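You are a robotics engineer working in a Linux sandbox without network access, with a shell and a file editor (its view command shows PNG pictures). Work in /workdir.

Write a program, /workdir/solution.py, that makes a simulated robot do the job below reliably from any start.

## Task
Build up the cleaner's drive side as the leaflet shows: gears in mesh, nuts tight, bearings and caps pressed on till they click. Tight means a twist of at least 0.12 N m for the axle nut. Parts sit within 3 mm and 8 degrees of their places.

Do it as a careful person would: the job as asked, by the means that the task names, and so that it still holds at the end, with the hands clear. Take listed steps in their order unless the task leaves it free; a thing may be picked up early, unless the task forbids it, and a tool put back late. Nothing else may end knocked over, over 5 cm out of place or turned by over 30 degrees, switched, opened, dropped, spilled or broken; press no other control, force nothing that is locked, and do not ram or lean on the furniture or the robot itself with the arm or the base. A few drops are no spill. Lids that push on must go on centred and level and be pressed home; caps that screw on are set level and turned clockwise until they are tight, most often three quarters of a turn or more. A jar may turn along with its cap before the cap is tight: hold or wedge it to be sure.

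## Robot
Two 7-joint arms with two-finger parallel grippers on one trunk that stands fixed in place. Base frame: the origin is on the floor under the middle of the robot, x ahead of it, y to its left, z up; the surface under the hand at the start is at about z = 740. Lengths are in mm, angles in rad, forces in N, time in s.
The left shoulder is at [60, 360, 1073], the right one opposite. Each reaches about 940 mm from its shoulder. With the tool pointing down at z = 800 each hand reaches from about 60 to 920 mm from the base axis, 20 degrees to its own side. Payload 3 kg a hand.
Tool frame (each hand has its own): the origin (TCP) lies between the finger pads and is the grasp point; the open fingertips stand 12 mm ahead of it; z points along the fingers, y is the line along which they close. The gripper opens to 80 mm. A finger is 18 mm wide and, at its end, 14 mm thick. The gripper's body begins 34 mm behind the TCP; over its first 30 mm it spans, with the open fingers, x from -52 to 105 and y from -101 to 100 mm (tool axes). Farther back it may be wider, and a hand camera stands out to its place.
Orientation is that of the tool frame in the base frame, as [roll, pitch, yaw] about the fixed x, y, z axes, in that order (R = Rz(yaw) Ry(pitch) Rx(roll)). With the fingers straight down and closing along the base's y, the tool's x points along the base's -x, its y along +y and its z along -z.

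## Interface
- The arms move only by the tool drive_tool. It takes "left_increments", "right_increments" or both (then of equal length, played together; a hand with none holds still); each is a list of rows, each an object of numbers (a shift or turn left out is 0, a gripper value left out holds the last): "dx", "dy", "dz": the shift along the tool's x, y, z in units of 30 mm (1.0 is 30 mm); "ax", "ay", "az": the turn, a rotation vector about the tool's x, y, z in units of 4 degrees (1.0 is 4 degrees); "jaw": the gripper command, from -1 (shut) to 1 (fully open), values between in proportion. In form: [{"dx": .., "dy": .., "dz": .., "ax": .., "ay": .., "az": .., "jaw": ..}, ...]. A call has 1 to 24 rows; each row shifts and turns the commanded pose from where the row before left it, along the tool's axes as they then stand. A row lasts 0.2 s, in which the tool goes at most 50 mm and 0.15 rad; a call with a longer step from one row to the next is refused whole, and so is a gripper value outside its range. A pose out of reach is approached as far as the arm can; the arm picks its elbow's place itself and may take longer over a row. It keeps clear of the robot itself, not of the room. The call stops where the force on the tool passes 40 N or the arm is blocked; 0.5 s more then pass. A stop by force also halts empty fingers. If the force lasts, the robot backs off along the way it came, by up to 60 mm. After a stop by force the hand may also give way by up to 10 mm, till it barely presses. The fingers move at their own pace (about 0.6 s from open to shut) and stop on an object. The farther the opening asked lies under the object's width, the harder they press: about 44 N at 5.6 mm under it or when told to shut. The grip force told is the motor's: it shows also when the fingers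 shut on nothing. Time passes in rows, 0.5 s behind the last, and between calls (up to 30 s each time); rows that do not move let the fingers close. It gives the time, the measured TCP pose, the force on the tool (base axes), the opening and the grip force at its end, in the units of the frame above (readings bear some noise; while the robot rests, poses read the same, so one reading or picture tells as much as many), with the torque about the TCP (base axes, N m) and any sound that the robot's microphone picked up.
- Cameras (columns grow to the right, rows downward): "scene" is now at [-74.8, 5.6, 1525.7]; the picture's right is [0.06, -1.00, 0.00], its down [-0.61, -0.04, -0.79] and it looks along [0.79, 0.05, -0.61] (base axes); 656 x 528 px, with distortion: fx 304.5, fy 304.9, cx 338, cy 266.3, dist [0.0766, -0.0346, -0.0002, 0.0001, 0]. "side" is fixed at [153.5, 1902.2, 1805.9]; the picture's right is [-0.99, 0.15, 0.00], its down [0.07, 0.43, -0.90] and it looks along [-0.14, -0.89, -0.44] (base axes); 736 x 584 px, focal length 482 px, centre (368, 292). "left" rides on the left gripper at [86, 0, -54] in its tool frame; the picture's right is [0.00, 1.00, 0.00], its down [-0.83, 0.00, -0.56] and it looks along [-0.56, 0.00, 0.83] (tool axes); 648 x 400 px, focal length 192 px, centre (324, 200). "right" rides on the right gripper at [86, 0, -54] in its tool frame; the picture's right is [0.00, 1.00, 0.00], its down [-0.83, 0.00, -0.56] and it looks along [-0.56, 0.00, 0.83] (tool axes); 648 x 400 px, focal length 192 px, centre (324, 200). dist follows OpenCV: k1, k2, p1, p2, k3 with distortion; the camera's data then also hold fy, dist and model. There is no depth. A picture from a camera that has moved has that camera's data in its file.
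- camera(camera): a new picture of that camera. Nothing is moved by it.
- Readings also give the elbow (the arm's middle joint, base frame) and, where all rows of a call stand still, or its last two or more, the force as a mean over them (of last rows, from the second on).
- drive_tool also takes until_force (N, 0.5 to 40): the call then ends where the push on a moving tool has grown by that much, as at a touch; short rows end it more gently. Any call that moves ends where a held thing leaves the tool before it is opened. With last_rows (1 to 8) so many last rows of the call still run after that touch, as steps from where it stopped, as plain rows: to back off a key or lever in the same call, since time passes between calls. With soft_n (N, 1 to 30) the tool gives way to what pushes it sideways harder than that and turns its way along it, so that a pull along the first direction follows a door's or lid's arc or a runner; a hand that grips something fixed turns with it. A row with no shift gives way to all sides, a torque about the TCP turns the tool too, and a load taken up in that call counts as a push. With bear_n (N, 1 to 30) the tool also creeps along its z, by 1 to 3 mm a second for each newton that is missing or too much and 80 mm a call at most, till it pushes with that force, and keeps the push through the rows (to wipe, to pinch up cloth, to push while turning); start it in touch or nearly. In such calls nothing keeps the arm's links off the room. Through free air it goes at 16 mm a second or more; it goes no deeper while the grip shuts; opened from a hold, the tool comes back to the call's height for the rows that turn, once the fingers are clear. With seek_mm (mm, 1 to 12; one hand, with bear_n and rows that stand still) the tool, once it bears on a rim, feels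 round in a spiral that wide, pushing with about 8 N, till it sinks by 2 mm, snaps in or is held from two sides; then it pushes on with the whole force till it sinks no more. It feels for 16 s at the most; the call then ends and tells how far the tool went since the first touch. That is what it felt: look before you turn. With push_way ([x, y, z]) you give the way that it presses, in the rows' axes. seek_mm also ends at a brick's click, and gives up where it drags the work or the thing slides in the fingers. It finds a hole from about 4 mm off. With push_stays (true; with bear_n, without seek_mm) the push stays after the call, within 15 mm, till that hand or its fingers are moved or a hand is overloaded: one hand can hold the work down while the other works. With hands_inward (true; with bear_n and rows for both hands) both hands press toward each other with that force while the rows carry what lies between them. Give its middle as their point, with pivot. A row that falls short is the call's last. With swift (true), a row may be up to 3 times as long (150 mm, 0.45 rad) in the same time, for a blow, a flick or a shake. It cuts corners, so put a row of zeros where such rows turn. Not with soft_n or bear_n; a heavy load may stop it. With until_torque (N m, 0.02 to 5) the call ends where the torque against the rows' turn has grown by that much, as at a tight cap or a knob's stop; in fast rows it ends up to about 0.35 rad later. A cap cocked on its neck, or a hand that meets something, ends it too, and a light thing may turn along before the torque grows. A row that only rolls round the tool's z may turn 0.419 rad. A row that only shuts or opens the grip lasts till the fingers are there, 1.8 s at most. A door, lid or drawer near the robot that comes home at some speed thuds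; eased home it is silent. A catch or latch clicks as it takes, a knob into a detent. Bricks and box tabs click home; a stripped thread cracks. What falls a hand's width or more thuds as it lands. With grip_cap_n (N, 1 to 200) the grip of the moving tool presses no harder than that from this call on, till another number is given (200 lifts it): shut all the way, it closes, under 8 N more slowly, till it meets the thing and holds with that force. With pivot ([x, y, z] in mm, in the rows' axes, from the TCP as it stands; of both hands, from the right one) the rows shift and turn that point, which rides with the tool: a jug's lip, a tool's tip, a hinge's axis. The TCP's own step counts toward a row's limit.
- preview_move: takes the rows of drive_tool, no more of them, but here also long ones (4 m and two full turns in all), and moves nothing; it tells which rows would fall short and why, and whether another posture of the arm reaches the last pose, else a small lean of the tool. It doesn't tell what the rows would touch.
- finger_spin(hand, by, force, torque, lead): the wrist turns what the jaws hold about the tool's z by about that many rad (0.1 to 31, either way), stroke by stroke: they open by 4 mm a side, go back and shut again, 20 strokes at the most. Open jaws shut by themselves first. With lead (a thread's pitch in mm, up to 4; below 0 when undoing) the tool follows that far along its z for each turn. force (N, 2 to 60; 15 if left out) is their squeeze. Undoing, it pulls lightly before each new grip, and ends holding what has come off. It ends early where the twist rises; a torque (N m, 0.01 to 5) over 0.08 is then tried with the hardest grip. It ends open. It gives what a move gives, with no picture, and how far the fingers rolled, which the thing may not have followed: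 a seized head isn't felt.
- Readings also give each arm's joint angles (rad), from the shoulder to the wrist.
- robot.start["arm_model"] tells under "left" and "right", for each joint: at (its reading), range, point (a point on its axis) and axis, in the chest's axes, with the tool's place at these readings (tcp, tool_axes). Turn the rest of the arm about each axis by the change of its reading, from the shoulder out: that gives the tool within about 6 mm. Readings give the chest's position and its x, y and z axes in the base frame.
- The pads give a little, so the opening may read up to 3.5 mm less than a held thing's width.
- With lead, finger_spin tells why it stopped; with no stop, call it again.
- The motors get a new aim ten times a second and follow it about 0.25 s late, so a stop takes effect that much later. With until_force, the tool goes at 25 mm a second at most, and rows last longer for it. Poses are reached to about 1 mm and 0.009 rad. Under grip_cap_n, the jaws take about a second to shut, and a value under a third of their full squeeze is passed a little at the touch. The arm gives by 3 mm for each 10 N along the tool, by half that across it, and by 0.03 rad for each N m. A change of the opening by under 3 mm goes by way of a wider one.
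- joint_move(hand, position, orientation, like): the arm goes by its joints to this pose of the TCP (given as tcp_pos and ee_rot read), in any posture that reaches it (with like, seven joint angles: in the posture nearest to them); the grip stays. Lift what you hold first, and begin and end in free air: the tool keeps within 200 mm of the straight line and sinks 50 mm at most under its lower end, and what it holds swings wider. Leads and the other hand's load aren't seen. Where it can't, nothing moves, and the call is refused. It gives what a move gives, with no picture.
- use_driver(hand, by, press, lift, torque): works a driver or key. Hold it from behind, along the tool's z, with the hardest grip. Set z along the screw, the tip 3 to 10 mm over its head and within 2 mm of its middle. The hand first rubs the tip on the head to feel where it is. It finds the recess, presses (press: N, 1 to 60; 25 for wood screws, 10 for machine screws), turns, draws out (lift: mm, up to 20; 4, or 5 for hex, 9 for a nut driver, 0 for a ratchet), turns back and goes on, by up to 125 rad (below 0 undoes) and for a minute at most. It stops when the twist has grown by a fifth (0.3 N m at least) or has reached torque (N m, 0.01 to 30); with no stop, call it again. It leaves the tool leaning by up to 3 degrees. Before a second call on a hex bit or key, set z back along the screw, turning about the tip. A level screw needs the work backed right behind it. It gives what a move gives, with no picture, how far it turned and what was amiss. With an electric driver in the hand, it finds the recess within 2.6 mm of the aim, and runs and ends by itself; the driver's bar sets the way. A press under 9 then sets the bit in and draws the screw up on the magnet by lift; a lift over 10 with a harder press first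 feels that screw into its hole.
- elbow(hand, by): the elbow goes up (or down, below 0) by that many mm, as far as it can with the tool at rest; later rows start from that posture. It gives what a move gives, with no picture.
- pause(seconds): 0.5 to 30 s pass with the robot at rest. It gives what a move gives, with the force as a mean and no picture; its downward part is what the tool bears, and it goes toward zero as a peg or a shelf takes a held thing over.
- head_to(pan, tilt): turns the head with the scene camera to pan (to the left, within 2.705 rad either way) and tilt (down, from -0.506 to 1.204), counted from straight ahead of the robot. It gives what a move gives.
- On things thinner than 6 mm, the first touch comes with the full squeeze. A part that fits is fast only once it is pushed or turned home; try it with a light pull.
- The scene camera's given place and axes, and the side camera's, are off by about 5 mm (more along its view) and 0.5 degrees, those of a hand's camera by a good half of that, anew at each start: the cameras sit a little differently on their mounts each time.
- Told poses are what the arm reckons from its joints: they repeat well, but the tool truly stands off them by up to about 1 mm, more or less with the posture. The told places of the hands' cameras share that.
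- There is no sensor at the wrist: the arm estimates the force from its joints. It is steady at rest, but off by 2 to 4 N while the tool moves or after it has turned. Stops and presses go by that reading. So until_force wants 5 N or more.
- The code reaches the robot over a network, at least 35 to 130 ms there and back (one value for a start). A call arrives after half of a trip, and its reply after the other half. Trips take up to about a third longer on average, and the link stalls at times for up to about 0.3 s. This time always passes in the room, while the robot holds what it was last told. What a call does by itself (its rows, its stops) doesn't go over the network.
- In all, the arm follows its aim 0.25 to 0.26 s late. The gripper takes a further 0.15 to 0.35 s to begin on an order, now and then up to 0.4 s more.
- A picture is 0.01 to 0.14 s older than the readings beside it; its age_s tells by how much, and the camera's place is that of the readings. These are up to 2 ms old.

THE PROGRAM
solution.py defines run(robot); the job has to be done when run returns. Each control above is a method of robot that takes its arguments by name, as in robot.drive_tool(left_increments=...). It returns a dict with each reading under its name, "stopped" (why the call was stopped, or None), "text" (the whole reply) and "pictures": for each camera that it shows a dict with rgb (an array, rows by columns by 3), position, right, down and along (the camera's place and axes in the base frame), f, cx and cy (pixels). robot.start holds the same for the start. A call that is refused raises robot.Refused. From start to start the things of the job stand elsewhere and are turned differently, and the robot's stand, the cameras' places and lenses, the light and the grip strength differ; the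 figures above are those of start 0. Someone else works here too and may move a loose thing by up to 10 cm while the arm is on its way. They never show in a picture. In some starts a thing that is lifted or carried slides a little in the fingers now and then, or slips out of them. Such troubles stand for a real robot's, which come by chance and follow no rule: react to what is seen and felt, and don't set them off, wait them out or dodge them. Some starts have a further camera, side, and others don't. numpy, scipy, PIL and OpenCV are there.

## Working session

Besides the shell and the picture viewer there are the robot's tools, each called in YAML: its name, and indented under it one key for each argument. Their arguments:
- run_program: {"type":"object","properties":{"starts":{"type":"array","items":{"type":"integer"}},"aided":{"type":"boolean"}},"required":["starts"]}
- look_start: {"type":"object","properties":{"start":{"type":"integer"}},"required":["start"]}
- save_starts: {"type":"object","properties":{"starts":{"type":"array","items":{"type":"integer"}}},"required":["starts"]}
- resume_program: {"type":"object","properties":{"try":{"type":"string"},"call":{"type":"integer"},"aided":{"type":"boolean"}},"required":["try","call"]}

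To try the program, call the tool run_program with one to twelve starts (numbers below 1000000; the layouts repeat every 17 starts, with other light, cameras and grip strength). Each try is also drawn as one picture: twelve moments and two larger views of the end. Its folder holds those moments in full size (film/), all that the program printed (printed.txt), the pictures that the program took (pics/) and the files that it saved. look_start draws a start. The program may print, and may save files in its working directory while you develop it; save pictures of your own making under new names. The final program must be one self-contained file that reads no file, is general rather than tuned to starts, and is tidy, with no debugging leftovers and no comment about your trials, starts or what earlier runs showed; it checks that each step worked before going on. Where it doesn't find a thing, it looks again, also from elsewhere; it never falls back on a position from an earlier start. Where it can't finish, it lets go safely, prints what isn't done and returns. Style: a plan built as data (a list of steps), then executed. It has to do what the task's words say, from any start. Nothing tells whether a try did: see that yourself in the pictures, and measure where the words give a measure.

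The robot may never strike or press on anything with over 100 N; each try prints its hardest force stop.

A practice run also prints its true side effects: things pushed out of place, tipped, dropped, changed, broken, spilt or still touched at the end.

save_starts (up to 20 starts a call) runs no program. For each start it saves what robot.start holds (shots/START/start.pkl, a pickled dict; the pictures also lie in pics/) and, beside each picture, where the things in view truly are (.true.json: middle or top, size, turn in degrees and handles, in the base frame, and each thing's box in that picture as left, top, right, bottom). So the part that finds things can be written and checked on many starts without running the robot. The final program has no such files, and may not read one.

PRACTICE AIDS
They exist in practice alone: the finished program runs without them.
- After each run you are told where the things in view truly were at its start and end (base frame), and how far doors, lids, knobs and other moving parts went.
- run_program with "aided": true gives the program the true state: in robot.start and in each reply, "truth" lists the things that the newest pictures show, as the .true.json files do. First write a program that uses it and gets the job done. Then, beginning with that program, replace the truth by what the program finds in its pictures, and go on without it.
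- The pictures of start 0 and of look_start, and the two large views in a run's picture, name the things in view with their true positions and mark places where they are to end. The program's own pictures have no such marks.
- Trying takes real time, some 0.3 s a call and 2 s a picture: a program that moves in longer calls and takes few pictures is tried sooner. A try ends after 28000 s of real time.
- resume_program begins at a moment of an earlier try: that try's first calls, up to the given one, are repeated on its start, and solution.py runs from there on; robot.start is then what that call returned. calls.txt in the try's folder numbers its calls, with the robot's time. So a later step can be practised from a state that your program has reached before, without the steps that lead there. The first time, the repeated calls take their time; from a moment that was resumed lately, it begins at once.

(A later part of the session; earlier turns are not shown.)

```bash
cd /workdir && cat src/d_hand.py src/e_place.py
```

```text
# ------------------------------------------------------------------ the hands

TABLE_GUESS = 740
TIP, TIP_AT_TOUCH = 12, 12.5    # from the TCP to the fingertips
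CRUISE = 100                # height of the empty hand's TCP over the table, clear of all parts
WRIST_BACK, WRIST_ASIDE = 207, 88
EASY_STRETCH, FULL_STRETCH = 700, 716
WOUND, UNWIND_HEIGHT = 0.55, 170
TRIM = 0.6                  # the share of a miss that the next move makes up for


class Trouble(Exception):
    """Something did not go as planned, and is to be tried again."""


class Missing(Trouble):
    """A part has got away."""


class FrameLost(Trouble):
    """The frame is not where it was thought to be."""


def box_points(x, y, z):
    """Points on the sides and the leading face of a box, given by its spans in the tool's axes."""
    points = grid(*(np.linspace(a, b, math.ceil(abs(b - a) / step) + 1) for (a, b), step in zip((x, y, z), (6, 6, 12))))
    return np.vstack([face.reshape(-1, 3) for face in
                      (points[[0, -1]], points[:, [0, -1]], points[1:-1, 1:-1, :1])])


HAND_BODY = np.vstack([box_points((-23, 23), (-101, 101), (-34, -58)), box_points((-52, -22), (-19, 19), (-46, -70)),
                       box_points((75, 105), (-22, 22), (-48, -72)), box_points((-48, 48), (-48, 48), (-95, -107))])


def hand_points(opening):
    fingers = [box_points((-half, half), (side * opening / 2, side * (opening / 2 + thick)), (z, z))
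               for z, half, thick in ((12, 9, 14), (4, 9, 14), (-4, 9.5, 16), (-12, 10, 19), (-20, 11, 23), (-28, 12, 27))
               for side in (-1, 1)]
    return np.vstack([HAND_BODY, *fingers])


def tip_depth(pitch):
    """How far the fingers' lowest corner lies under the TCP."""
    return TIP * math.cos(pitch) + 9 * abs(math.sin(pitch))


def tool_placement(pose):
    return rigid(pose[:3], tool_axes(pose))


def poses_between(start, goal, step, turn=0.13):
    change = goal - start
    count = max(1, math.ceil(length(change[:3]) / step), math.ceil(length(change[3:]) / turn))
    return [start + change * (i + 1) / count for i in range(count)]


def poses_along(corners, step, turn=0.135):
    return [pose for a, b in zip(corners, corners[1:]) for pose in poses_between(a, b, step, turn)]


def with_z(pose, z):
    return np.array([*pose[:2], z, *pose[3:]])


@dataclass
class Load:
    part: Part
    placement: np.ndarray   # of the part's foot, in the tool's axes
    width: float
    pitch: float            # of the hand, when the part is level


class Hand:
    def __init__(self, robot, side):
        self.robot, self.side = robot, side
        self.sign = 1 if side == 'left' else -1
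        arm = robot.start['arm_model'][side]
        self.shoulder = np.add(arm['point'][0], robot.start['chest position'])
        self.yaw_range = np.sort(self.sign * np.array(arm['range'][6])) + (0.2, -0.2)
        self.rest = np.array([480, self.sign * 430, 1020, 0, 0.0])
        self.table, self.load = TABLE_GUESS, None
        self.correction = np.zeros(6)       # of the camera's told place
        self.middle = np.zeros(3)           # the point between the fingers, in the tool's told axes
        self.clicked = False
        self.read(robot.start)
        self.settle()
        self.told_mount = np.linalg.inv(self.tool) @ camera_pose(robot.start['pictures'][side])

    def read(self, reply):
        self.reply = reply
        axes = Rotation.from_euler('xyz', reply[self.side + '_ee_rot']).as_matrix()
        self.tool = rigid(reply[self.side + '_tcp_pos'], axes)
        self.width = reply[self.side + '_width']
        self.joints = reply[self.side + '_joint angles']
        self.clicked |= bool(re.search('heard:.*(snap|click)', reply['text']))
        if self.load and self.width < self.load.width - 4:
            name, self.load = self.load.part.name, None
            raise Missing(f'the {name} slipped from the fingers')
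        return reply

    @property
    def position(self):
        return self.tool[:3, 3]

    def settle(self):
        """Takes the pose that is measured as the one that is commanded."""
        x, y, z = self.tool[:3, :3].T
        yaw = self.heading(self.position) + self.sign * self.joints[6]
        yaw += wrap(math.atan2(-y[0], y[1]) - yaw)
        self.pose, self.aim = np.array([*self.position, yaw, math.atan2(-x[2], -z[2])]), self.tool

    def heading(self, xy):
        return math.atan2(xy[1] - self.shoulder[1], xy[0] - self.shoulder[0])

    def stretch(self, pose):
        """The distance from the shoulder to the wrist."""
        along = tool_axes(pose)[:, 2]
        span = pose[:3] - WRIST_BACK * along - self.shoulder
        return math.hypot(span @ along, length(np.cross(span, along)) - WRIST_ASIDE)

    def reaches(self, pose, stretch=EASY_STRETCH):
        turn = pose[3] - self.heading(pose)
        leans_outward = abs(pose[4]) < 0.1 or math.cos(turn) * np.sign(pose[4]) > 0.75
        return leans_outward and self.yaw_range[0] <= turn <= self.yaw_range[1] and self.stretch(pose) <= stretch

    def spare_reach(self, xy):
        """How much farther out than this the hand could go with its fingers straight down on the table."""
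        drop = self.shoulder[2] - (self.table + TIP + WRIST_BACK)
        return math.sqrt(EASY_STRETCH ** 2 - drop ** 2) + WRIST_ASIDE - length(xy - self.shoulder[:2])

    def yaws(self, xy, first=0.0, period=math.pi / 18):
        """The yaws first + k * period to which the wrist can turn at a place."""
        low, high = np.add(self.yaw_range, self.heading(xy))
        return np.arange(low + (first - low) % period, high, period)

    def within_reach(self, pose, stretch=EASY_STRETCH):
        """The pose, drawn toward the shoulder as far as need be."""
        pose = np.array(pose, float)
        while self.stretch(pose) > stretch:
            pose[:2] -= 2 * unit(self.heading(pose))
        return pose

    def points(self, opening=None):
        """Points on the hand and on what it holds, in the tool's axes."""
        points = hand_points(self.width if opening is None else opening)
        if self.load:
            points = np.vstack([points, apply(self.load.placement, self.load.part.kind.hull)])
        return points

    def centred(self, pose):
        """The pose that brings the point between the fingers where this one has the TCP."""
        return np.array([*(pose[:3] - tool_axes(pose) @ self.middle), *pose[3:]])

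    def load_bodies(self):
        return [apply(self.tool @ self.load.placement, self.load.part.kind.hull)] if self.load else []

    def pose_with_load_at(self, point, yaw):
        pose = np.array([0, 0, 0, yaw, self.load.pitch])
        pose[:3] = point - tool_axes(pose) @ self.load.placement[:3, 3]
        return pose

    def command(self, control, exact=False, **arguments):
        """Calls a control; unless it is exact and runs to its end, the hand goes on from where it is found."""
        try:
            reply = control(**arguments)
        except self.robot.Refused as refusal:
            self.settle()
            raise Trouble(f'a move was refused ({refusal})') from refusal
        print('   ', self.side[0], reply['clock'], np.subtract(reply[self.side + '_tcp_pos'], (0, 0, self.table)), np.degrees(self.pose[3:]).round(1), 'q', np.round(reply[self.side + '_joint angles'], 1), 'f', reply[self.side + '_wrist_force'], 'w', reply[self.side + '_width'], {k: v for k, v in arguments.items() if 'incr' not in k} or '', extra(reply)) #D
        try:
            return self.read(reply)
        finally:
            if reply['stopped'] or not exact:
                self.settle()

    def drive(self, rows, **options):
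        return self.command(self.robot.drive_tool, 'bear_n' not in options, **{self.side + '_increments': rows}, **options)

    def unwind(self):
        """If the arm has drifted far from the posture with its elbow upright, brings it back there."""
        if abs(self.joints[2]) < WOUND:
            return
        self.move(self.within_reach(with_z(self.pose, max(self.pose[2], self.table + UNWIND_HEIGHT))))
        heading = self.heading(self.pose)
        posture = [-self.sign * heading, 0.3, 0, 2, 0, 0.9, self.sign * (self.pose[3] - heading)]
        self.command(self.robot.joint_move, hand=self.side, position=self.position.tolist(),
                     orientation=self.reply[self.side + '_ee_rot'], like=[float(angle) for angle in posture])

    def follow(self, poses, jaw=None, **options):
        """Goes through the poses; tells whether it got to the last without being stopped."""
        for first in range(0, len(poses), 24):
            rows = []
            for pose in poses[first:first + 24]:
                change = np.linalg.inv(self.aim) @ tool_placement(pose)
                values = [*change[:3, 3] / 30, *Rotation.from_matrix(change[:3, :3]).as_rotvec(degrees=True) / 4]
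                rows.append(dict(zip(('dx', 'dy', 'dz', 'ax', 'ay', 'az'), map(float, values))))
                self.aim, self.pose = tool_placement(pose), pose
            if jaw is not None:
                rows[0]['jaw'] = float(min(jaw, 80) / 40 - 1)
            if self.drive(rows, **options)['stopped']:
                return False
        return True

    def go(self, poses, jaw=None):
        """Goes through free air; where it ends beside its goal, it makes up for that once."""
        goal = poses[-1]
        for _ in range(2):
            if not self.follow([*poses, goal], jaw):
                break
            miss = np.linalg.inv(self.aim) @ self.tool
            if length(miss[:3, 3]) < 3.5:
                self.aim = self.aim @ nudge(TRIM * np.append(miss[:3, 3], Rotation.from_matrix(miss[:3, :3]).as_rotvec()))
                return
            self.settle()
            poses = poses_between(self.pose, goal, 20)
        raise Trouble(f'the {self.side} hand was held up on its way')

    def move(self, goal, step=40, jaw=None):
        self.go(poses_between(self.pose, np.array(goal, float), step), jaw)

    def rise(self, by, step=20):
        self.move(with_z(self.pose, self.position[2] + by), step)

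    def ease_off(self):
        """Takes back a push; the arm is sprung, so it rises by less than it is told to."""
        self.follow([with_z(self.pose, self.pose[2] + by) for by in (7, 14, 21, 21)])
        self.settle()

    def lower(self, z, force, step=3):
        """Goes straight down to z, or till it feels the force; tells how far it stays over z."""
        self.follow(poses_between(self.pose, with_z(self.pose, z), step), until_force=force)
        return self.position[2] - z

    def line_up(self, point, target):
        """Brings a point that is given in the tool's axes as exactly over the target as the arm can."""
        for _ in range(5):
            if abs(target - apply(self.tool, point)[:2]).max() < 0.55:
                break
            self.move([*(target - (self.tool[:3, :3] @ point)[:2]), *self.pose[2:]])
        print('  lined up', target - apply(self.tool, point)[:2]) #D

    def jaw(self, opening):
        self.drive([{'jaw': float(min(opening, 80) / 40 - 1)}])

    def release(self, by=7):
        self.load = None
        self.jaw(self.width + by)

    def look(self):
        picture = self.robot.camera(camera=self.side)['pictures'][self.side]
        keep(self, picture) #D
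        return View(picture, self.told_mount, self.correction, self.width, self.table)


# ------------------------------------------------------------------ what is known of the table

ROOM = 12                   # a gap that is wide enough not to mind
BACK_LEAN = 0.2             # what stands behind the parts leans back at least this much


class Workplace:
    """The frame, the parts that lie loose and those that are fitted, and the room between them."""

    def __init__(self):
        self.table = TABLE_GUESS
        self.frame = None
        self.loose, self.fitted = [], []
        self.back = None        # (y, x) of the line behind which the table isn't free
        self.extent = None      # outline round all things as they first stood: surely on the table

    def on_frame(self, place):
        return apply(self.frame, np.array([*place, 0]))[:2]

    def in_frame(self, xy, frame=None):
        frame = self.frame if frame is None else frame
        return (xy - frame[:2, 3]) @ frame[:2, :2]

    def seat(self, step):
        return self.frame @ standing(step.place, step.seat, step.turn)

    def stand(self, part):
        return standing(part.xy, self.table, part.yaw)

    def fitted_bodies(self):
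        return [apply(self.seat(step), KINDS[step.name].hull) for step in self.fitted]

    def frame_corners(self):
        return apply(self.frame, at_height(FRAME_OUTLINE, 0))[:, :2]

    def mark_extent(self, top):
        """What lies between the things, or between them and the table's near edge, is table."""
        points = np.vstack([self.frame_corners(), *(apply(self.stand(p), p.kind.hull)[:, :2] for p in self.loose)])
        ys, xs = top.xy[0, :, 1], top.xy[1:-1, 0, 0]
        hues = top.tint[:, (ys > points[:, 1].min()) & (ys < points[:, 1].max()), :2]
        edge = xs[(length(np.median(hues[2:] - hues[:-2], 1)) > 0.035) & (xs < points[:, 0].min())]
        if len(edge):
            points = np.vstack([points, points * (0, 1) + (edge.max() + ROOM, 0)])
        self.extent = points[ConvexHull(points).vertices]

    def mark_back(self, top):
        """Behind where the table's wood can be seen, something else stands."""
        ys, xs = top.xy[0, :, 1], ((top.share('wood', np.ones((3, 15))) > 0.7) * top.xy[..., 0]).max(0) + top.scale
        for x, y, _, radius in self.cylinders():
            xs = np.where(abs(ys - y) < radius + 30, np.maximum(xs, x + radius + ROOM), xs)
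        self.back = ys, xs

    def note(self, parts):
        """Takes parts that were just seen in place of those that were thought to be there."""
        parts = [p for p in parts if outside_frame(self.in_frame(p.xy)) > p.kind.core - 4]
        self.loose = parts + [old for old in self.loose if not any(old.clashes(part) for part in parts)]

    def cylinders(self, ignore=None):
        """Everything that stands up, as rows of (x, y, top, radius)."""
        rows = [(*self.on_frame(place), self.table + top, radius) for place, radius, _, top in STUDS]
        things = [(self.stand(part), part.kind) for part in self.loose if part is not ignore]
        things += [(self.seat(step), KINDS[step.name]) for step in self.fitted]
        return np.vstack([rows, *(np.column_stack([apply(placement, kind.cylinders[:, :3]), kind.cylinders[:, 3]])
                                  for placement, kind in things)])

    def surroundings(self, points, cylinders):
        """For each point and obstacle: how far it is beside it, and how far over it."""
        middle = points[:, :2].mean(0)
        near = cylinders[length(cylinders[:, :2] - middle) - cylinders[:, 3]
                         < length(points[:, :2] - middle).max() + ROOM]
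        uv = self.in_frame(points[:, :2])
        plate = self.table + np.where(abs(uv[:, 1]) > RIB_INSIDE, RIB_TOP, PLATE_TOP)
        beside = np.column_stack([cdist(points[:, :2], near[:, :2]) - near[:, 3], outside_frame(uv)])
        return beside, np.column_stack([points[:, 2:] - near[:, 2], points[:, 2] - plate])

    def crowding(self, pose, tool_points, cylinders):
        """A cost for how near a hand at this pose comes to things; infinite where it touches."""
        points = apply(tool_placement(pose), tool_points)
        heights = points[:, 2] - self.table
        behind = np.interp(points[:, 1], *self.back) + BACK_LEAN * heights - points[:, 0]
        gaps = np.append(np.maximum(*self.surroundings(points, cylinders)).min(0), behind.min())
        return np.sum((ROOM - gaps).clip(0) ** 2) if min(gaps.min(), heights.min()) > 0.8 else math.inf

    def clear_heights(self, poses, tool_points):
        """For each pose, the lowest z at which a hand passes over everything."""
        if self.frame is None:
            return np.zeros(len(poses))
        cylinders, lowest = self.cylinders(), []
        for pose in poses:
            points = apply(tool_placement(with_z(pose, 0)), tool_points)
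            beside, over = self.surroundings(points, cylinders)
            lowest.append(max((-over * (beside < ROOM)).max(), self.table - points[:, 2].min()))
        return np.array(lowest) + ROOM

    def free_spots(self, part, keep_clear=(), mind_parts=True):
        """Places for the part on the table, and the room round it at each.

        Each function in keep_clear tells how far spots are from a further area that is to stay free.
        """
        spots = grid(*(np.arange(low, high, 10) for low, high in FIELD.T)).reshape(-1, 2)
        spots = spots[outside_by(self.extent, spots) < -part.kind.radius]
        gaps = [outside_frame(self.in_frame(spots)), np.interp(spots[:, 1], *self.back) - spots[:, 0],
                *(distance(spots) for distance in keep_clear)]
        if mind_parts:
            cylinders = self.cylinders(part)
            gaps.append((cdist(spots, cylinders[:, :2]) - cylinders[:, 3]).min(1))
        room = np.min(gaps, 0) - part.kind.radius
        return spots[room > ROOM + 4], room[room > ROOM + 4]

    def off_track(self, track, xy):
        """How far the points stay from the frame on its way through these placements."""
        return np.min([outside_frame(self.in_frame(xy, frame)) for frame in track], 0)

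    def in_the_way(self, track):
        xy, radii = np.array([p.xy for p in self.loose]), np.array([p.kind.radius for p in self.loose])
        too_near = self.off_track(track, xy) < np.minimum(radii + ROOM, outside_frame(self.in_frame(xy)) - 2)
        return list(itertools.compress(self.loose, too_near))

    def track(self, shift, turn, steps=8):
        """The frame's placements while it is shifted and turned evenly."""
        return [standing(self.frame[:2, 3] + share * shift, self.table, yaw_of(self.frame) + share * turn)
                for share in np.linspace(0, 1, steps + 1)[1:]]
```

```bash
cd /workdir && cat src/f_handling.py
```

```text
# ------------------------------------------------------------------ looking, fetching and making room

SURVEY_SPOTS = (560, 400), (790, 400), (770, 120), (560, 120)   # of the left hand; the right one's mirror them
SURVEY_HEIGHT, SURVEY_PITCH = 190, -0.42
LOOK_ASIDE, LOOK_OVER = 55, 90      # where the TCP is when the camera looks down on a point
PITCHES = np.radians([0, 8, -8, 16, -16, 24, -24, -30, -35, -40, -44, -48])
CARRY, CLIMB = 25, 14               # a load's least height over the table, and its climb in half a row
FINGER_ROOM = 11                    # how much wider than a part the fingers open to take it


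class Handler:
    """Finds the things on the table and moves them about."""

    def __init__(self, robot):
        self.hands = Hand(robot, 'left'), Hand(robot, 'right')
        self.place = Workplace()
        self.oriented = False
        self.survey_offsets = itertools.cycle([(0, 0), (20, -40), (30, 60), (-30, -70)])

    # -------- moving through free air

    def travel(self, hand, goal, jaw=None):
        """Goes up as far as need be, over to the goal and straight down to it."""
        for other in self.hands:
            if other is not hand:
                self.park(other)
        self.fly(hand, goal, jaw)

    def fly(self, hand, goal, jaw=None):
        """An empty hand goes above all that is on its way; a load is carried as low as will do."""
        if not hand.load:
            hand.unwind()
        limit = max(EASY_STRETCH, hand.stretch(hand.pose), hand.stretch(goal))
        way = [hand.pose, *poses_between(hand.pose, with_z(goal, hand.pose[2]), 11 if hand.load else 17, 0.065)]
        floors = self.place.clear_heights([hand.within_reach(pose, limit) for pose in way],
                                          np.vstack([hand.points(), hand.points(jaw)]))
        ends = hand.pose[2], goal[2]
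        if hand.load:
            floors = floors.clip(self.place.table + CARRY + hand.load.placement[2, 3])
            floors[[0, -1]] = np.maximum(floors[[0, -1]], ends)
            marks = np.arange(len(way))
            heights = (floors - CLIMB * abs(marks - marks[:, None])).max(1)
        else:
            heights = np.linspace(*np.maximum(floors.max(), ends), len(way))
        up, over = with_z(hand.pose, heights[0]), with_z(goal, heights[-1])
        across = [hand.within_reach(with_z(pose, z), limit) for pose, z in zip(way[2::2], heights[2::2])]
        hand.go([*poses_along([hand.pose, up, up, *across, over], 40), *poses_between(over, goal, 25)], jaw)

    def park(self, hand):
        if length(hand.pose - hand.rest) > 5:
            self.fly(hand, hand.rest)

    def best_pose(self, hand, poses, opening, ignore=None, extra=lambda pose: 0):
        """The pose with the most room and the least strain, after its cost."""
        points, cylinders = hand_points(opening), self.place.cylinders(ignore)
        slack = 2.5 if hand.load else 0     # a load is set down by feel
        options = [(self.place.crowding(with_z(pose, pose[2] + slack), points, cylinders) + extra(pose) + 200 * abs(pose[4])
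                    + 10 * max(0, hand.stretch(pose) - EASY_STRETCH) + 3 * abs(pose[3] - hand.pose[3]), pose)
                   for pose in poses if hand.reaches(pose, FULL_STRETCH)]
        return min(options, key=lambda option: option[0], default=(math.inf, None))

    # -------- looking

    def poor_view(self, hand, pose):
        """A cost for a pose from whose yaw the camera can't be brought over its place."""
        return max(0, -hand.spare_reach(pose[:2] + LOOK_ASIDE * unit(pose[3])))

    def look_at(self, hand, xy, height, yaw, jaw=None):
        """Looks down on a point; if that is far out, the hand leans toward it."""
        pose = np.array([*(xy + LOOK_ASIDE * unit(yaw)), self.place.table + height + LOOK_OVER, yaw, 0])
        if hand.load:
            pose[2] += hand.load.placement[2, 3] - 50
            pose[2] = max(pose[2], *self.place.clear_heights([hand.within_reach(pose)], hand.points()))
        while hand.stretch(pose) > EASY_STRETCH and math.cos(yaw - hand.heading(xy)) < -0.7 and pose[4] > SURVEY_PITCH:
            pose[4] -= 0.07
        self.travel(hand, hand.within_reach(pose), jaw)
        return hand.look()

    def survey_views(self):
        """Views of the whole table, from somewhat other places each time."""
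        views, aside = {}, next(self.survey_offsets)
        for hand in self.hands:
            views[hand] = []
            for spot in SURVEY_SPOTS:
                xy = np.add(spot, aside) * (1, hand.sign)
                yaw = hand.heading(xy) - hand.sign * math.pi
                self.travel(hand, hand.within_reach([*xy, self.place.table + SURVEY_HEIGHT, yaw, SURVEY_PITCH]), 80)
                views[hand].append(hand.look())
        return views

    def take_stock(self, views):
        """Lists the loose parts anew from views of the whole table."""
        place = self.place
        views = [view.without(place.fitted_bodies()) for own in views.values() for view in own]
        place.loose = []
        place.note(find_parts(views, FIELD, place.table))
        top = TopView(views, FIELD, place.table, 4)
        place.mark_back(top)
        if not self.oriented:
            place.mark_extent(top)
        print('  stock', [(p.name, *p.xy.round().tolist(), round(float(p.score), 2)) for p in place.loose]) #D

    def get_bearings(self):
        """Finds the frame, the table's height, the cameras' true places and the parts."""
        place = self.place
        views = self.survey_views()
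        self.seek_frame(views)
        self.take_stock(views)
        place.table = place.frame[2, 3] = np.mean([self.touch_table(hand) for hand in self.hands])
        for hand in self.hands:
            hand.table = place.table
            self.calibrate(hand, views[hand])
        self.take_stock(views)
        self.oriented = True

    def touch_table(self, hand):
        probe = Part('cap', hand.position[:2])
        spots, room = self.place.free_spots(probe)
        spot = spots[np.argmax(np.minimum(room, 50) + 0.01 * np.minimum(hand.spare_reach(spots), 120)
                               - 100 * (hand.spare_reach(spots) < 30))]
        poses = [np.array([*spot, self.place.table + TIP + 2, yaw, 0]) for yaw in hand.yaws(spot)]
        cost, pose = self.best_pose(hand, poses, 0)
        if cost == math.inf:
            raise Trouble('there is no room to touch the table')
        hand.jaw(0)
        self.travel(hand, with_z(pose, pose[2] + 20))
        hand.lower(pose[2] - 25, 6, 1)
        height = hand.position[2] - TIP_AT_TOUCH
        print('  table', hand.side, height) #D
        hand.rise(30)
        return height

    def calibrate(self, hand, survey):
        """Looks at the frame from all round to learn its place, the camera's and the fingers'."""
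        place, views = self.place, survey[2:]
        near_first = sorted(ROLLER_PINS, key=lambda pin: -hand.spare_reach(place.on_frame(pin)))
        for share, turn, height in ((0.8, 1, 40), (0.1, 0.55, 70), (0.6, 0, 70), (0.2, -0.45, 40), (0, 1, 30)):
            xy = place.on_frame(np.multiply(near_first[0], share))
            views.append(self.look_at(hand, xy, height, hand.heading(xy) - hand.sign * turn * math.pi, 80))
        fits = [fit_camera(views, place.frame @ standing((0, 0), 0, turn)) for turn in (0, math.pi)]
        correction, frame, agree = max(fits, key=lambda result: result[2])
        print('  calibrated', hand.side, [round(f[2], 2) for f in fits], correction[:3], np.degrees(correction[3:]), frame[:3, 3], math.degrees(yaw_of(frame))) #D
        if agree < 0.6:
            raise Trouble('the frame was not made out')
        hand.correction, place.frame = correction, standing(frame[:2, 3], place.table, yaw_of(frame))
        for view in survey + views:
            view.pose = view.told @ nudge(correction)
        hand.middle[1] = fit_fingers(views)

    def fit_frame(self, hand, view):
        """Corrects the frame's place from a view."""
        place = self.place
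        view = view.without(place.fitted_bodies() + hand.load_bodies())
        edges = frame_edges(eye_in(place.frame, view), {step.place for step in place.fitted})
        for u, v, turn in sorted(grid((0, -12, 12), (0, -10, 10), (0, -0.09, 0.09, -0.18, 0.18)).reshape(-1, 3),
                                 key=lambda guess: length(guess * (1, 1, 100))):
            frame, agree = fit_shape(view, edges, place.frame @ standing((u, v), 0, turn),
                                     (6, 6, 0.3, 0.001, 0.001, 0.05), (12, 8, 5, 3, 2, 2))
            print('  frame', frame[:3, 3], round(math.degrees(yaw_of(frame)), 2), 'moved', frame[:2, 3] - place.frame[:2, 3], round(agree, 2)) #D
            if agree > 0.6:
                place.frame = standing(frame[:2, 3], place.table, yaw_of(frame))
                return
        raise FrameLost('the frame is not where it was')

    def seek_frame(self, views):
        """Finds the frame roughly in views of the whole table; it keeps the nearer of its two directions."""
        place = self.place
        found = find_blue(TopView(sum(views.values(), []), FIELD, place.table + PLATE_TOP, 4), 'frame', outside_frame, 185, 60)
        print('  frame sought', found.xy, math.degrees(found.yaw), found.score) #D
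        if found.score < (0.2 if place.fitted else 0.5):
            raise FrameLost('the frame is not to be seen')
        yaw = 0 if place.frame is None else yaw_of(place.frame)
        place.frame = standing(found.xy, place.table, yaw + wrap(found.yaw - yaw, math.pi))

    def refind_frame(self):
        views = self.survey_views()
        self.seek_frame(views)
        middle = self.place.on_frame(SHAFT)
        hand = max(self.hands, key=lambda hand: hand.spare_reach(middle))
        self.fit_frame(hand, self.look_at(hand, middle, 90, hand.heading(middle) - hand.sign * math.pi))
        self.take_stock(views)

    def examine(self, hand, part, yaw):
        """Looks at a part from close by; returns it with its exact place and turn."""
        place = self.place
        view = self.look_at(hand, part.xy, part.kind.face, yaw).without(place.fitted_bodies())
        place.loose.remove(part)
        found = find_parts([view], part.xy + np.array([(-130, -130), (130, 130)]), place.table)
        place.note([new for new in found if not any(new.name == old.name and new.clashes(old) for old in place.loose)])
        same = [new for new in place.loose if new.name == part.name and length(new.xy - part.xy) < 25]
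        print('  seen', [(p.name, *p.xy.round().tolist(), round(float(p.score), 2)) for p in found]) #D
        if not same:
            raise Trouble(f'the {part.name} is not where it was')
        return pin_down(view, same[0], place.table)

    # -------- taking and putting down

    def grip_poses(self, hand, part, exact):
        """Poses in which the fingers can shut on a part; exact ones are upright and fit its teeth."""
        kind = part.kind
        if exact and part.name == 'cover':
            yaws = hand.yaws(part.xy, part.yaw, math.pi)
        elif exact and kind.teeth and part.name != 'wheel':
            yaws = hand.yaws(part.xy, part.yaw + math.pi / kind.teeth, 2 * math.pi / kind.teeth)
        else:
            yaws = hand.yaws(part.xy, part.yaw)
        return [hand.centred(np.array([*(part.xy - 3 * math.sin(pitch) * unit(yaw)),
                                       self.place.table + kind.grip_low + tip_depth(pitch), yaw, pitch]))
                for pitch in PITCHES[:1 if exact else None] for yaw in yaws]

    def best_grip(self, hand, part, exact):
        def extra(pose):
            askew = abs(wrap(pose[3] - part.yaw, math.pi / 2)) if part.name == 'cover' else 0
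            return self.poor_view(hand, pose) + 200 * askew

        return self.best_pose(hand, self.grip_poses(hand, part, exact), opening_for(part, exact), part, extra)

    def pick(self, hand, part, exact):
        place = self.place
        cost, pose = self.best_grip(hand, part, exact)
        if cost < math.inf:
            part = self.examine(hand, part, pose[3])
            cost, pose = self.best_grip(hand, part, exact)
        print('  pick', part.name, hand.side, part.xy, round(math.degrees(part.yaw), 1), 'cost', cost) #D
        if cost == math.inf:
            raise Trouble(f'there is no room to take the {part.name}')
        over = part.kind.height - part.kind.grip_low + 6
        self.travel(hand, with_z(pose, pose[2] + over), opening_for(part, exact))
        if hand.lower(pose[2], 10, 4) > 2:
            raise Trouble(f'the fingers met something on their way to the {part.name}')
        hand.jaw(0)
        if not part.kind.grip_width - 3.5 < hand.width < opening_for(part, exact) - FINGER_ROOM + 3:
            raise Trouble(f'the fingers did not get hold of the {part.name}')
        placement = np.linalg.inv(hand.tool) @ place.stand(part)
        print('  gripped', placement[:3, 3], hand.width) #D
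        placement[1, 3] = hand.middle[1]
        hand.load = Load(part, placement, hand.width, pose[4])
        place.loose.remove(part)
        hand.rise(over)

    def put_down(self, hand, taker, keep_clear=()):
        """Sets what the hand holds on a free spot that the taker reaches with upright fingers."""
        place, part = self.place, hand.load.part
        spots, room = place.free_spots(part, keep_clear)
        costs = (length(spots - hand.position[:2]) + 10 * (35 - room).clip(0) + 20 * (20 - taker.spare_reach(spots)).clip(0)
                 + 2000 * (taker.spare_reach(spots) < 0) + 50 * (-hand.spare_reach(spots)).clip(0))
        options = [(cost + extra, pose) for extra, spot in zip(np.sort(costs)[:60:3], spots[np.argsort(costs)][:60:3])
                   for cost, pose in [self.best_pose(hand, [hand.pose_with_load_at((*spot, place.table), yaw)
                                                            for yaw in hand.yaws(spot, hand.pose[3], math.pi / 9)],
                                                     hand.width + 8)]]
        cost, pose = min(options, key=lambda option: option[0], default=(math.inf, None))
        if cost == math.inf:
            raise Trouble(f'there is no room to put the {part.name} down')
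        self.travel(hand, with_z(pose, pose[2] + 12))
        hand.lower(pose[2] - 0.5, 7, 2)
        placement = hand.tool @ hand.load.placement
        place.loose.append(Part(part.name, placement[:2, 3], yaw_of(placement), part.score))
        hand.release()
        hand.rise(part.kind.height - part.kind.grip_low + 8)

    def able_hand(self, part):
        """The hand that can best take a part in some way, if one can."""
        costs = {hand: self.best_grip(hand, part, False)[0] - 0.1 * hand.spare_reach(part.xy) for hand in self.hands}
        return min((hand for hand in costs if costs[hand] < math.inf), key=costs.get, default=None)

    def shift(self, part, taker=None, keep_clear=()):
        """Moves a part to where the taker can get it, or just out of the way; or first what hinders that."""
        if len(keep_clear) > 5:
            raise Trouble(f'there is no room to move the {part.name}')
        hand = self.able_hand(part)
        if not hand:
            gaps = {p: length(p.xy - part.xy) - p.kind.radius for p in self.place.loose if p is not part}
            others = [other for other in sorted(gaps, key=gaps.get)[:4] if gaps[other] < 110 and self.able_hand(other)]
            if not others:
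                raise Trouble(f'there is no room to take the {part.name}')
            other = next((other for other in others if self.frees(other, part)), others[0])
            self.shift(other, None, (*keep_clear, lambda spots: length(spots - part.xy) - 110))
            return
        spot, blockers = self.landing(part, (hand, taker or hand), keep_clear)
        if blockers:
            self.shift(blockers[0], None, (*keep_clear, lambda spots: length(spots - spot) - part.kind.radius - ROOM))
        else:
            self.pick(hand, part, False)
            self.put_down(hand, taker or hand, keep_clear)

    def landing(self, part, hands, keep_clear):
        """The spot for a part, within reach of these hands, on which the fewest others stand; and those."""
        spots, _ = self.place.free_spots(part, keep_clear, mind_parts=False)
        spots = spots[np.min([hand.spare_reach(spots) for hand in hands], 0) > 0]
        if not len(spots):
            raise Trouble(f'there is no room to put the {part.name} down')
        others = [other for other in self.place.loose if other is not part]
        blocked = np.reshape([length(spots - other.xy) < other.kind.radius + part.kind.radius + ROOM + 5 for other in others],
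                             (-1, len(spots)))
        best = np.argmin(np.array([100 + other.kind.radius for other in others]) @ blocked)
        return spots[best], list(itertools.compress(others, blocked[:, best]))

    def frees(self, other, part):
        """Whether the part could be taken if the other one were gone."""
        self.place.loose.remove(other)
        hand = self.able_hand(part)
        self.place.loose.append(other)
        return hand is not None

    # -------- bringing the frame within reach

    def frame_spare(self, frame):
        """How much reach is left at the frame's hardest place."""
        spots = apply(frame, at_height(np.array([step.place for step in PLAN], float), 0))[:, :2]
        return np.max([hand.spare_reach(spots) for hand in self.hands], 0).min()

    def frame_goal(self):
        """The shift and turn that bring all the frame within reach with the least work."""
        place, options = self.place, []
        for x, y, turn in grid(np.arange(-200, 41, 10), np.arange(-160, 161, 20), np.radians(np.arange(-90, 91, 10))).reshape(-1, 3):
            shift = np.array([x, y])
            end = place.track(shift, turn, 1)[0]
            if self.frame_spare(end) > 8 and outside_by(place.extent, apply(end, at_height(FRAME_OUTLINE, 0))[:, :2]).max() < 10:
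                options.append((length(shift) + 200 * abs(turn), shift, turn))
        if not options:
            raise Trouble('there is no place for the frame within reach')
        options = sorted(options, key=lambda option: option[0])[:300]
        return min(options, key=lambda o: o[0] + 50 * len(place.in_the_way(place.track(*o[1:]))))[1:]

    def bring_frame(self):
        place = self.place
        if self.frame_spare(place.frame) > 0:
            return
        shift, turn = self.frame_goal()
        goal = place.track(shift, turn)[-1]
        print('  frame goal', shift, math.degrees(turn), [p.name for p in place.in_the_way(place.track(shift, turn))]) #D
        for _ in range(25):
            track = place.track(goal[:2, 3] - place.frame[:2, 3], wrap(yaw_of(goal) - yaw_of(place.frame)))
            if self.frame_spare(place.frame) > 0:
                return
            if in_the_way := place.in_the_way(track):
                self.shift(in_the_way[0], None, [lambda spots: place.off_track(track, spots)])
            else:
                self.slide_frame(goal)
        raise Trouble('the frame could not be brought within reach')

    def frame_holds(self, hand, shift, turn):
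        """The ways to slide the frame, as (cost, width, poses): by a post and a pin, or less surely by a post."""
        place = self.place
        loose = place.cylinders()[len(STUDS):]
        for post, pin in itertools.product(POSTS, (SMALL_PIN, LARGE_PIN, None)):
            centre, width = place.on_frame(post), 2 * POST_RADIUS
            if pin:
                span = place.on_frame(pin) - centre
                width = POST_RADIUS + length(span) + PIN_RADIUS
                centre += (width / 2 - POST_RADIUS) * span / length(span)
                yaws = hand.yaws(centre, math.atan2(span[0], -span[1]), math.pi)
                share = 1 / max(1, abs(turn) / 0.8)
                track = place.track(share * shift, share * turn)
            else:
                yaws, track = hand.yaws(centre), place.track(shift / max(1, length(shift) / 40), 0)
            motions = [frame @ np.linalg.inv(place.frame) for frame in track]

            def carried(pose, motion):
                return np.array([*apply(motion, pose[:3]), pose[3] + yaw_of(motion), pose[4]])

            poses = [hand.centred(np.array([*centre, place.table + BOSS_TOP + 2.5 + tip_depth(pitch), yaw, pitch]))
                     for pitch in PITCHES[:9] for yaw in yaws]
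            points = hand_points(width + FINGER_ROOM)
            cost, pose = self.best_pose(hand, [pose for pose in poses if hand.reaches(carried(pose, motions[-1]))],
                                        width + FINGER_ROOM,
                                        extra=lambda pose: place.crowding(carried(pose, motions[-1]), points, loose))
            if cost < math.inf:
                yield cost + (0 if pin else 1000), hand, width, [pose, *(carried(pose, motion) for motion in motions)]

    def slide_frame(self, goal):
        """Takes hold of the frame and slides it a stretch toward the goal."""
        place = self.place

        def best_hold(hands):
            shift, turn = goal[:2, 3] - place.frame[:2, 3], wrap(yaw_of(goal) - yaw_of(place.frame))
            holds = [hold for hand in hands for hold in self.frame_holds(hand, shift, turn)]
            print('  holds', [(round(h[0]), h[1].side, round(h[2]), np.degrees(h[3][0][3:]).round().tolist()) for h in holds], shift, math.degrees(turn)) #D
            if not holds:
                raise Trouble('there is no room to take hold of the frame')
            return min(holds, key=lambda hold: hold[0])[1:]

        hand, width, poses = best_hold(self.hands)
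        self.fit_frame(hand, self.look_at(hand, poses[0][:2], 60, poses[0][3]))
        hand, width, poses = best_hold([hand])
        self.travel(hand, with_z(poses[0], poses[0][2] + 36), width + FINGER_ROOM)
        if hand.lower(poses[0][2], 10, 4) > 2:
            raise Trouble('the fingers met something on their way to the frame')
        hand.jaw(0)
        if abs(hand.width - width) > 4:
            raise Trouble('the fingers did not get hold of the frame')
        before = hand.tool
        hand.follow(poses_along(poses, 7, 0.035))
        frame = hand.tool @ np.linalg.inv(before) @ place.frame
        place.frame = standing(frame[:2, 3], place.table, yaw_of(frame))
        hand.release(FINGER_ROOM)
        hand.rise(45)
        self.fit_frame(hand, self.look_at(hand, hand.pose[:2], 70, hand.pose[3]))


def opening_for(part, exact):
    across = 35 if part.name == 'cover' and not exact else part.kind.grip_width
    return across + FINGER_ROOM
```

```bash
cd /workdir && cat src/g_build.py
```

```text
# ------------------------------------------------------------------ fitting the parts

TRIES = 10
SURE_SAG = 2.3              # a slide in the fingers that the camera tells for sure
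SLACK = {'': 2.5, 'press': 1.5, 'tighten': 6}   # how far over its let-go height a part may stop, by its finish
SEATED = 3.3                # how far the fingertips may find it off its seat
NUT_TORQUE, NUT_LEAD = 0.2, 1.25


class Builder(Handler):
    """Fits the parts to the frame."""

    def __init__(self, robot):
        super().__init__(robot)
        self.done = []

    # -------- into the hand

    def assign(self, name):
        """For each step that is left of a kind: the hand and the part that serve it with the least work."""
        place = self.place
        steps = [step for step in PLAN if step.name == name and step not in place.fitted]
        parts = sorted((part for part in place.loose if part.name == name), key=lambda part: -part.score)[:len(steps)]
        steps = steps[:len(parts)]

        def work(step, part, hand):
            target = place.on_frame(step.place)
            return (length(part.xy - target) + 1000 * (hand.spare_reach(part.xy) < -8)
                    + 1000 * max(0, -8 - hand.spare_reach(target)) + max(0, 40 - hand.spare_reach(target)))

        options = [[(step, min(self.hands, key=lambda hand: work(step, part, hand)), part)
                    for step, part in zip(steps, order)] for order in itertools.permutations(parts)]
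        return min(options, key=lambda option: sum(work(step, part, hand) for step, hand, part in option))

    def fetch_far_parts(self):
        for _ in PLAN:
            far = [(part, hand) for name in KINDS for _, hand, part in self.assign(name)
                   if max(h.spare_reach(part.xy) for h in self.hands) < -8]
            if not far:
                return
            self.shift(*far[0])

    def take_for(self, step):
        """Gets a part for the step into the hand that is to fit it."""
        if not self.assign(step.name):
            self.take_stock(self.survey_views())
        for _ in range(6):
            if not self.assign(step.name):
                raise Trouble(f'no {step.name} is to be seen')
            _, hand, part = self.assign(step.name)[0]
            if self.best_grip(hand, part, True)[0] < math.inf:
                self.pick(hand, part, True)
                return hand
            self.shift(part, hand)
        raise Trouble(f'the {step.name} could not be brought within reach')

    def station_pose(self, hand, step):
        """The pose in which the hand lets go of its part."""
        place, fold = self.place, KINDS[step.name].fold
        target = place.on_frame(step.place)
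        turn = yaw_of(place.seat(step)) - yaw_of(hand.tool @ hand.load.placement)
        yaws = hand.yaws(target, hand.pose[3] + turn, 2 * math.pi / (fold or 36))
        poses = [hand.pose_with_load_at((*target, place.table + step.let_go), yaw) for yaw in yaws]
        cost, pose = self.best_pose(hand, poses, hand.width + 6, extra=lambda pose: self.poor_view(hand, pose))
        print('  station', step, cost, pose) #D
        if cost == math.inf:
            raise Trouble(f'there is no room to fit the {step}')
        return pose

    # -------- onto the pin

    def mount(self, hand, step):
        place = self.place
        pose = self.station_pose(hand, step)
        self.fit_frame(hand, self.look_at(hand, pose[:2], step.entry, pose[3]))
        pose = self.station_pose(hand, step)
        self.travel(hand, with_z(pose, pose[2] + step.entry - step.let_go + 10))
        view = hand.look()
        sag = sag_of(view, step.name, view.tool @ hand.load.placement)
        print('  sag', sag) #D
        hand.line_up(hand.load.placement[:3, 3], place.on_frame(step.place))
        for each in self.hands:
            each.clicked = False
        try:
            self.feed(hand, step, pose[2], SLACK[step.finish] + (sag if sag > SURE_SAG else 0))
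        except Missing:
            print(f'the {step.name} left the fingers over its pin')
        if step.finish == 'tighten' and hand.load:
            hand.load = None
        else:
            hand.release(6)
        place.fitted.append(step)

    def feed(self, hand, step, z, slack):
        """Lowers the part along its pin till the hand is at z; where it is held up, it feels round or turns it."""
        kind, felt_at = KINDS[step.name], math.inf
        twists = [2 * math.pi / kind.fold * share for share in (1 / 2, -1 / 4, -1 / 2)] if kind.teeth else []
        while (left := hand.lower(z, 9)) > slack and not hand.clicked:
            print('  left', left) #D
            if left < felt_at - 2:
                felt_at = left
                hand.drive([{}] * 3, bear_n=8, seek_mm=3)
            elif left < 5:
                break
            elif twists:
                hand.rise(2)
                hand.move(hand.pose + (0, 0, 0, twists.pop(0), 0))
            else:
                raise Trouble(f'the {step.name} does not go onto its place')
        print('  fed', left) #D
        if felt_at < math.inf:
            dragged = (hand.tool @ hand.load.placement)[:2, 3] - self.place.on_frame(step.place)
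            self.place.frame = rigid((*dragged, 0)) @ self.place.frame

    # -------- making it fast and checking it

    def top_of(self, step, foot):
        """The height of the TCP at which the fingertips touch a part with its foot at that height."""
        return self.place.table + foot + KINDS[step.name].height + TIP_AT_TOUCH

    def hand_over_place(self, step, look):
        """An empty hand that stands right over the step's place."""
        place = self.place
        target = place.on_frame(step.place)
        hand = min(self.hands, key=lambda hand: length(hand.position[:2] - target))
        if look or length(hand.position[:2] - target) > 6:
            hand = max(self.hands, key=lambda hand: hand.spare_reach(target))
            yaws = hand.yaws(target, yaw_of(place.seat(step)), math.pi if step.name == 'cover' else math.pi / 18)
            opening = KINDS[step.name].grip_width + FINGER_ROOM
            _, pose = self.best_pose(hand, [np.array([*target, self.top_of(step, step.let_go) + 2, yaw, 0]) for yaw in yaws],
                                     opening, extra=lambda pose: self.poor_view(hand, pose))
            if pose is None:
                raise Trouble(f'the {step} is out of reach')
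            self.fit_frame(hand, self.look_at(hand, target, step.entry, pose[3]))
            self.travel(hand, hand.centred(np.array([*place.on_frame(step.place), self.top_of(step, step.entry) + 4, *pose[3:]])),
                        opening)
        return hand

    def feel_top(self, hand, step):
        """Sets the fingertips on the part; tells how far it stands over its seat."""
        height = KINDS[step.name].height
        above = max(self.top_of(step, step.let_go) + 8, self.top_of(step, step.entry - height) + 4, hand.position[2])
        hand.move(with_z(hand.pose, above), 15)
        hand.jaw(13 if step.entry > step.seat + height else 0)
        hand.move(hand.centred(np.array([*self.place.on_frame(step.place), above, hand.pose[3], 0])))
        return hand.lower(self.top_of(step, step.seat) - 6, 7, 2) - 6

    def press(self, hand, step):
        """Presses on till the part clicks; tells how far it then stands over its seat, and whether it is fast."""
        proud = self.feel_top(hand, step)
        print('  felt', proud) #D
        if proud < -SEATED:
            return proud, False
        for force in (15, 30, 30):
            hand.drive([{}] * 6, bear_n=force)
            if clicked := any(each.clicked for each in self.hands):
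                break
        proud = hand.position[2] - self.top_of(step, step.seat)
        hand.ease_off()
        return proud, clicked or abs(proud) < 1.2

    def spin(self, hand, way):
        """Turns the nut on (way 1) till it is tight, or off (way -1); tells what stopped that."""
        for _ in range(4):
            reply = hand.command(hand.robot.finger_spin, hand=hand.side, by=way * 31, force=15, lead=way * NUT_LEAD,
                                 torque=NUT_TORQUE if way > 0 else 2 * NUT_TORQUE)
            if reply['stopped']:
                return reply['stopped']
        return ''

    def tighten(self, hand, step):
        """Tightens the nut; tells how far it then stands over its seat, and whether it is tight."""
        if abs(hand.width - KINDS['nut'].grip_width) > 3:
            proud = self.feel_top(hand, step)
            if proud < -SEATED:
                return proud, False
            self.grip_on_pin(hand, step, proud)
        tight = 'torque asked for' in self.spin(hand, 1)
        return self.feel_top(hand, step), tight

    def grip_on_pin(self, hand, step, proud):
        """Brings the open fingers down beside a part that stands so far over its seat."""
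        kind = KINDS[step.name]
        hand.move(with_z(hand.pose, self.top_of(step, step.seat + proud) + 4), 15)
        hand.jaw(kind.grip_width + 8)
        hand.lower(self.place.table + step.seat + proud + kind.grip_low + TIP, 9)

    def take_back(self, hand, step, proud):
        self.grip_on_pin(hand, step, proud)
        placement = np.linalg.inv(hand.tool) @ self.place.seat(step) @ rigid((0, 0, proud))
        if step.finish == 'tighten':
            self.spin(hand, -1)
        hand.jaw(0)
        self.place.fitted.remove(step)
        if hand.width < KINDS[step.name].grip_width - 4:
            raise Missing(f'the {step.name} is not on its pin')
        hand.load = Load(Part(step.name, hand.position[:2], score=1), placement, hand.width, 0)
        raise Trouble(f'the {step.name} did not go home')

    def see_spacer(self, hand, step):
        """The axle keeps the fingertips from reaching a spacer, so that is known by its colour."""
        hand.move(with_z(hand.pose, self.place.table + step.entry + TIP + 12), 20, 60)
        view, span = hand.look(), np.arange(-12, 12.1)
        square = apply(self.place.seat(step), at_height(grid(span, span), KINDS['spacer'].height))
        share = colours(sample(view.tint, view.project(square)))['brass'].mean()
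        print('  spacer brass', share) #D
        return (0, True) if share > 0.04 else (-math.inf, False)

    def finish(self, step):
        """Makes a part that is on its pin fast, and checks that it is home; in doubt, again after a new look."""
        for look in (False, True):
            hand = self.hand_over_place(step, look)
            if step.name == 'spacer':
                proud, fast = self.see_spacer(hand, step)
            elif step.finish:
                proud, fast = getattr(self, step.finish)(hand, step)
            else:
                proud, fast = self.feel_top(hand, step), True
            print('  proud', proud, fast) #D
            hand.rise(15)
            if fast and abs(proud) < SEATED:
                return
        if proud < -SEATED:
            self.place.fitted.remove(step)
            raise Missing(f'the {step.name} is not on its pin')
        self.take_back(hand, step, proud)

    def do(self, step):
        if step not in self.place.fitted:
            self.mount(self.take_for(step), step)
        self.finish(step)
        self.done.append(step)

    # -------- going through the plan

    def free_hands(self):
        """Gets both hands empty and clear of all things."""
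        for hand in self.hands:
            if hand.load:
                hand.move(with_z(hand.pose, max(hand.pose[2], self.place.table + 75 + hand.load.placement[2, 3] + ROOM)), 15)
                hand.unwind()
                self.put_down(hand, hand)
            elif hand.pose[2] < self.place.table + CRUISE:
                hand.release()
                hand.move(with_z(hand.pose, self.place.table + CRUISE), 15)

    def recover(self, troubles):
        """Frees the hands and, if there is doubt, looks at the whole table again."""
        self.free_hands()
        if not self.oriented:
            return
        if isinstance(troubles[-1], FrameLost):
            self.refind_frame()
        elif isinstance(troubles[-1], Missing) or len(troubles) > 2:
            self.take_stock(self.survey_views())

    def attempt(self, action, *args):
        """Carries an action out, anew after each trouble; tells whether it got done."""
        troubles = []
        while len(troubles) < TRIES:
            try:
                if troubles:
                    self.recover(troubles)
                mark(self, action, args) #D
                action(*args)
                return True
            except Trouble as trouble:
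                troubles.append(trouble)
                print(f'{trouble}: trying again')
        return False

    def withdraw(self):
        self.free_hands()
        for hand in self.hands:
            self.park(hand)

    def let_go(self):
        """Sets down what is still held right where it is, and lifts the hands off."""
        for hand in self.hands:
            if hand.load:
                hand.lower(self.place.table + hand.load.placement[2, 3], 7)
                hand.release()
                hand.rise(CRUISE)

    def build(self):
        actions = [(self.withdraw,), (self.get_bearings,), (self.bring_frame,), (self.fetch_far_parts,),
                   *((self.do, step) for step in PLAN if step not in self.done)]
        all(self.attempt(*action) for action in actions)
        if not self.attempt(self.withdraw):
            with contextlib.suppress(Trouble):
                self.let_go()
        left = [str(step) for step in PLAN if step not in self.done]
        print('Not done: ' + '; '.join(left) if left else 'The drive side is built up.')


def run(robot):
    Builder(robot).build()
```

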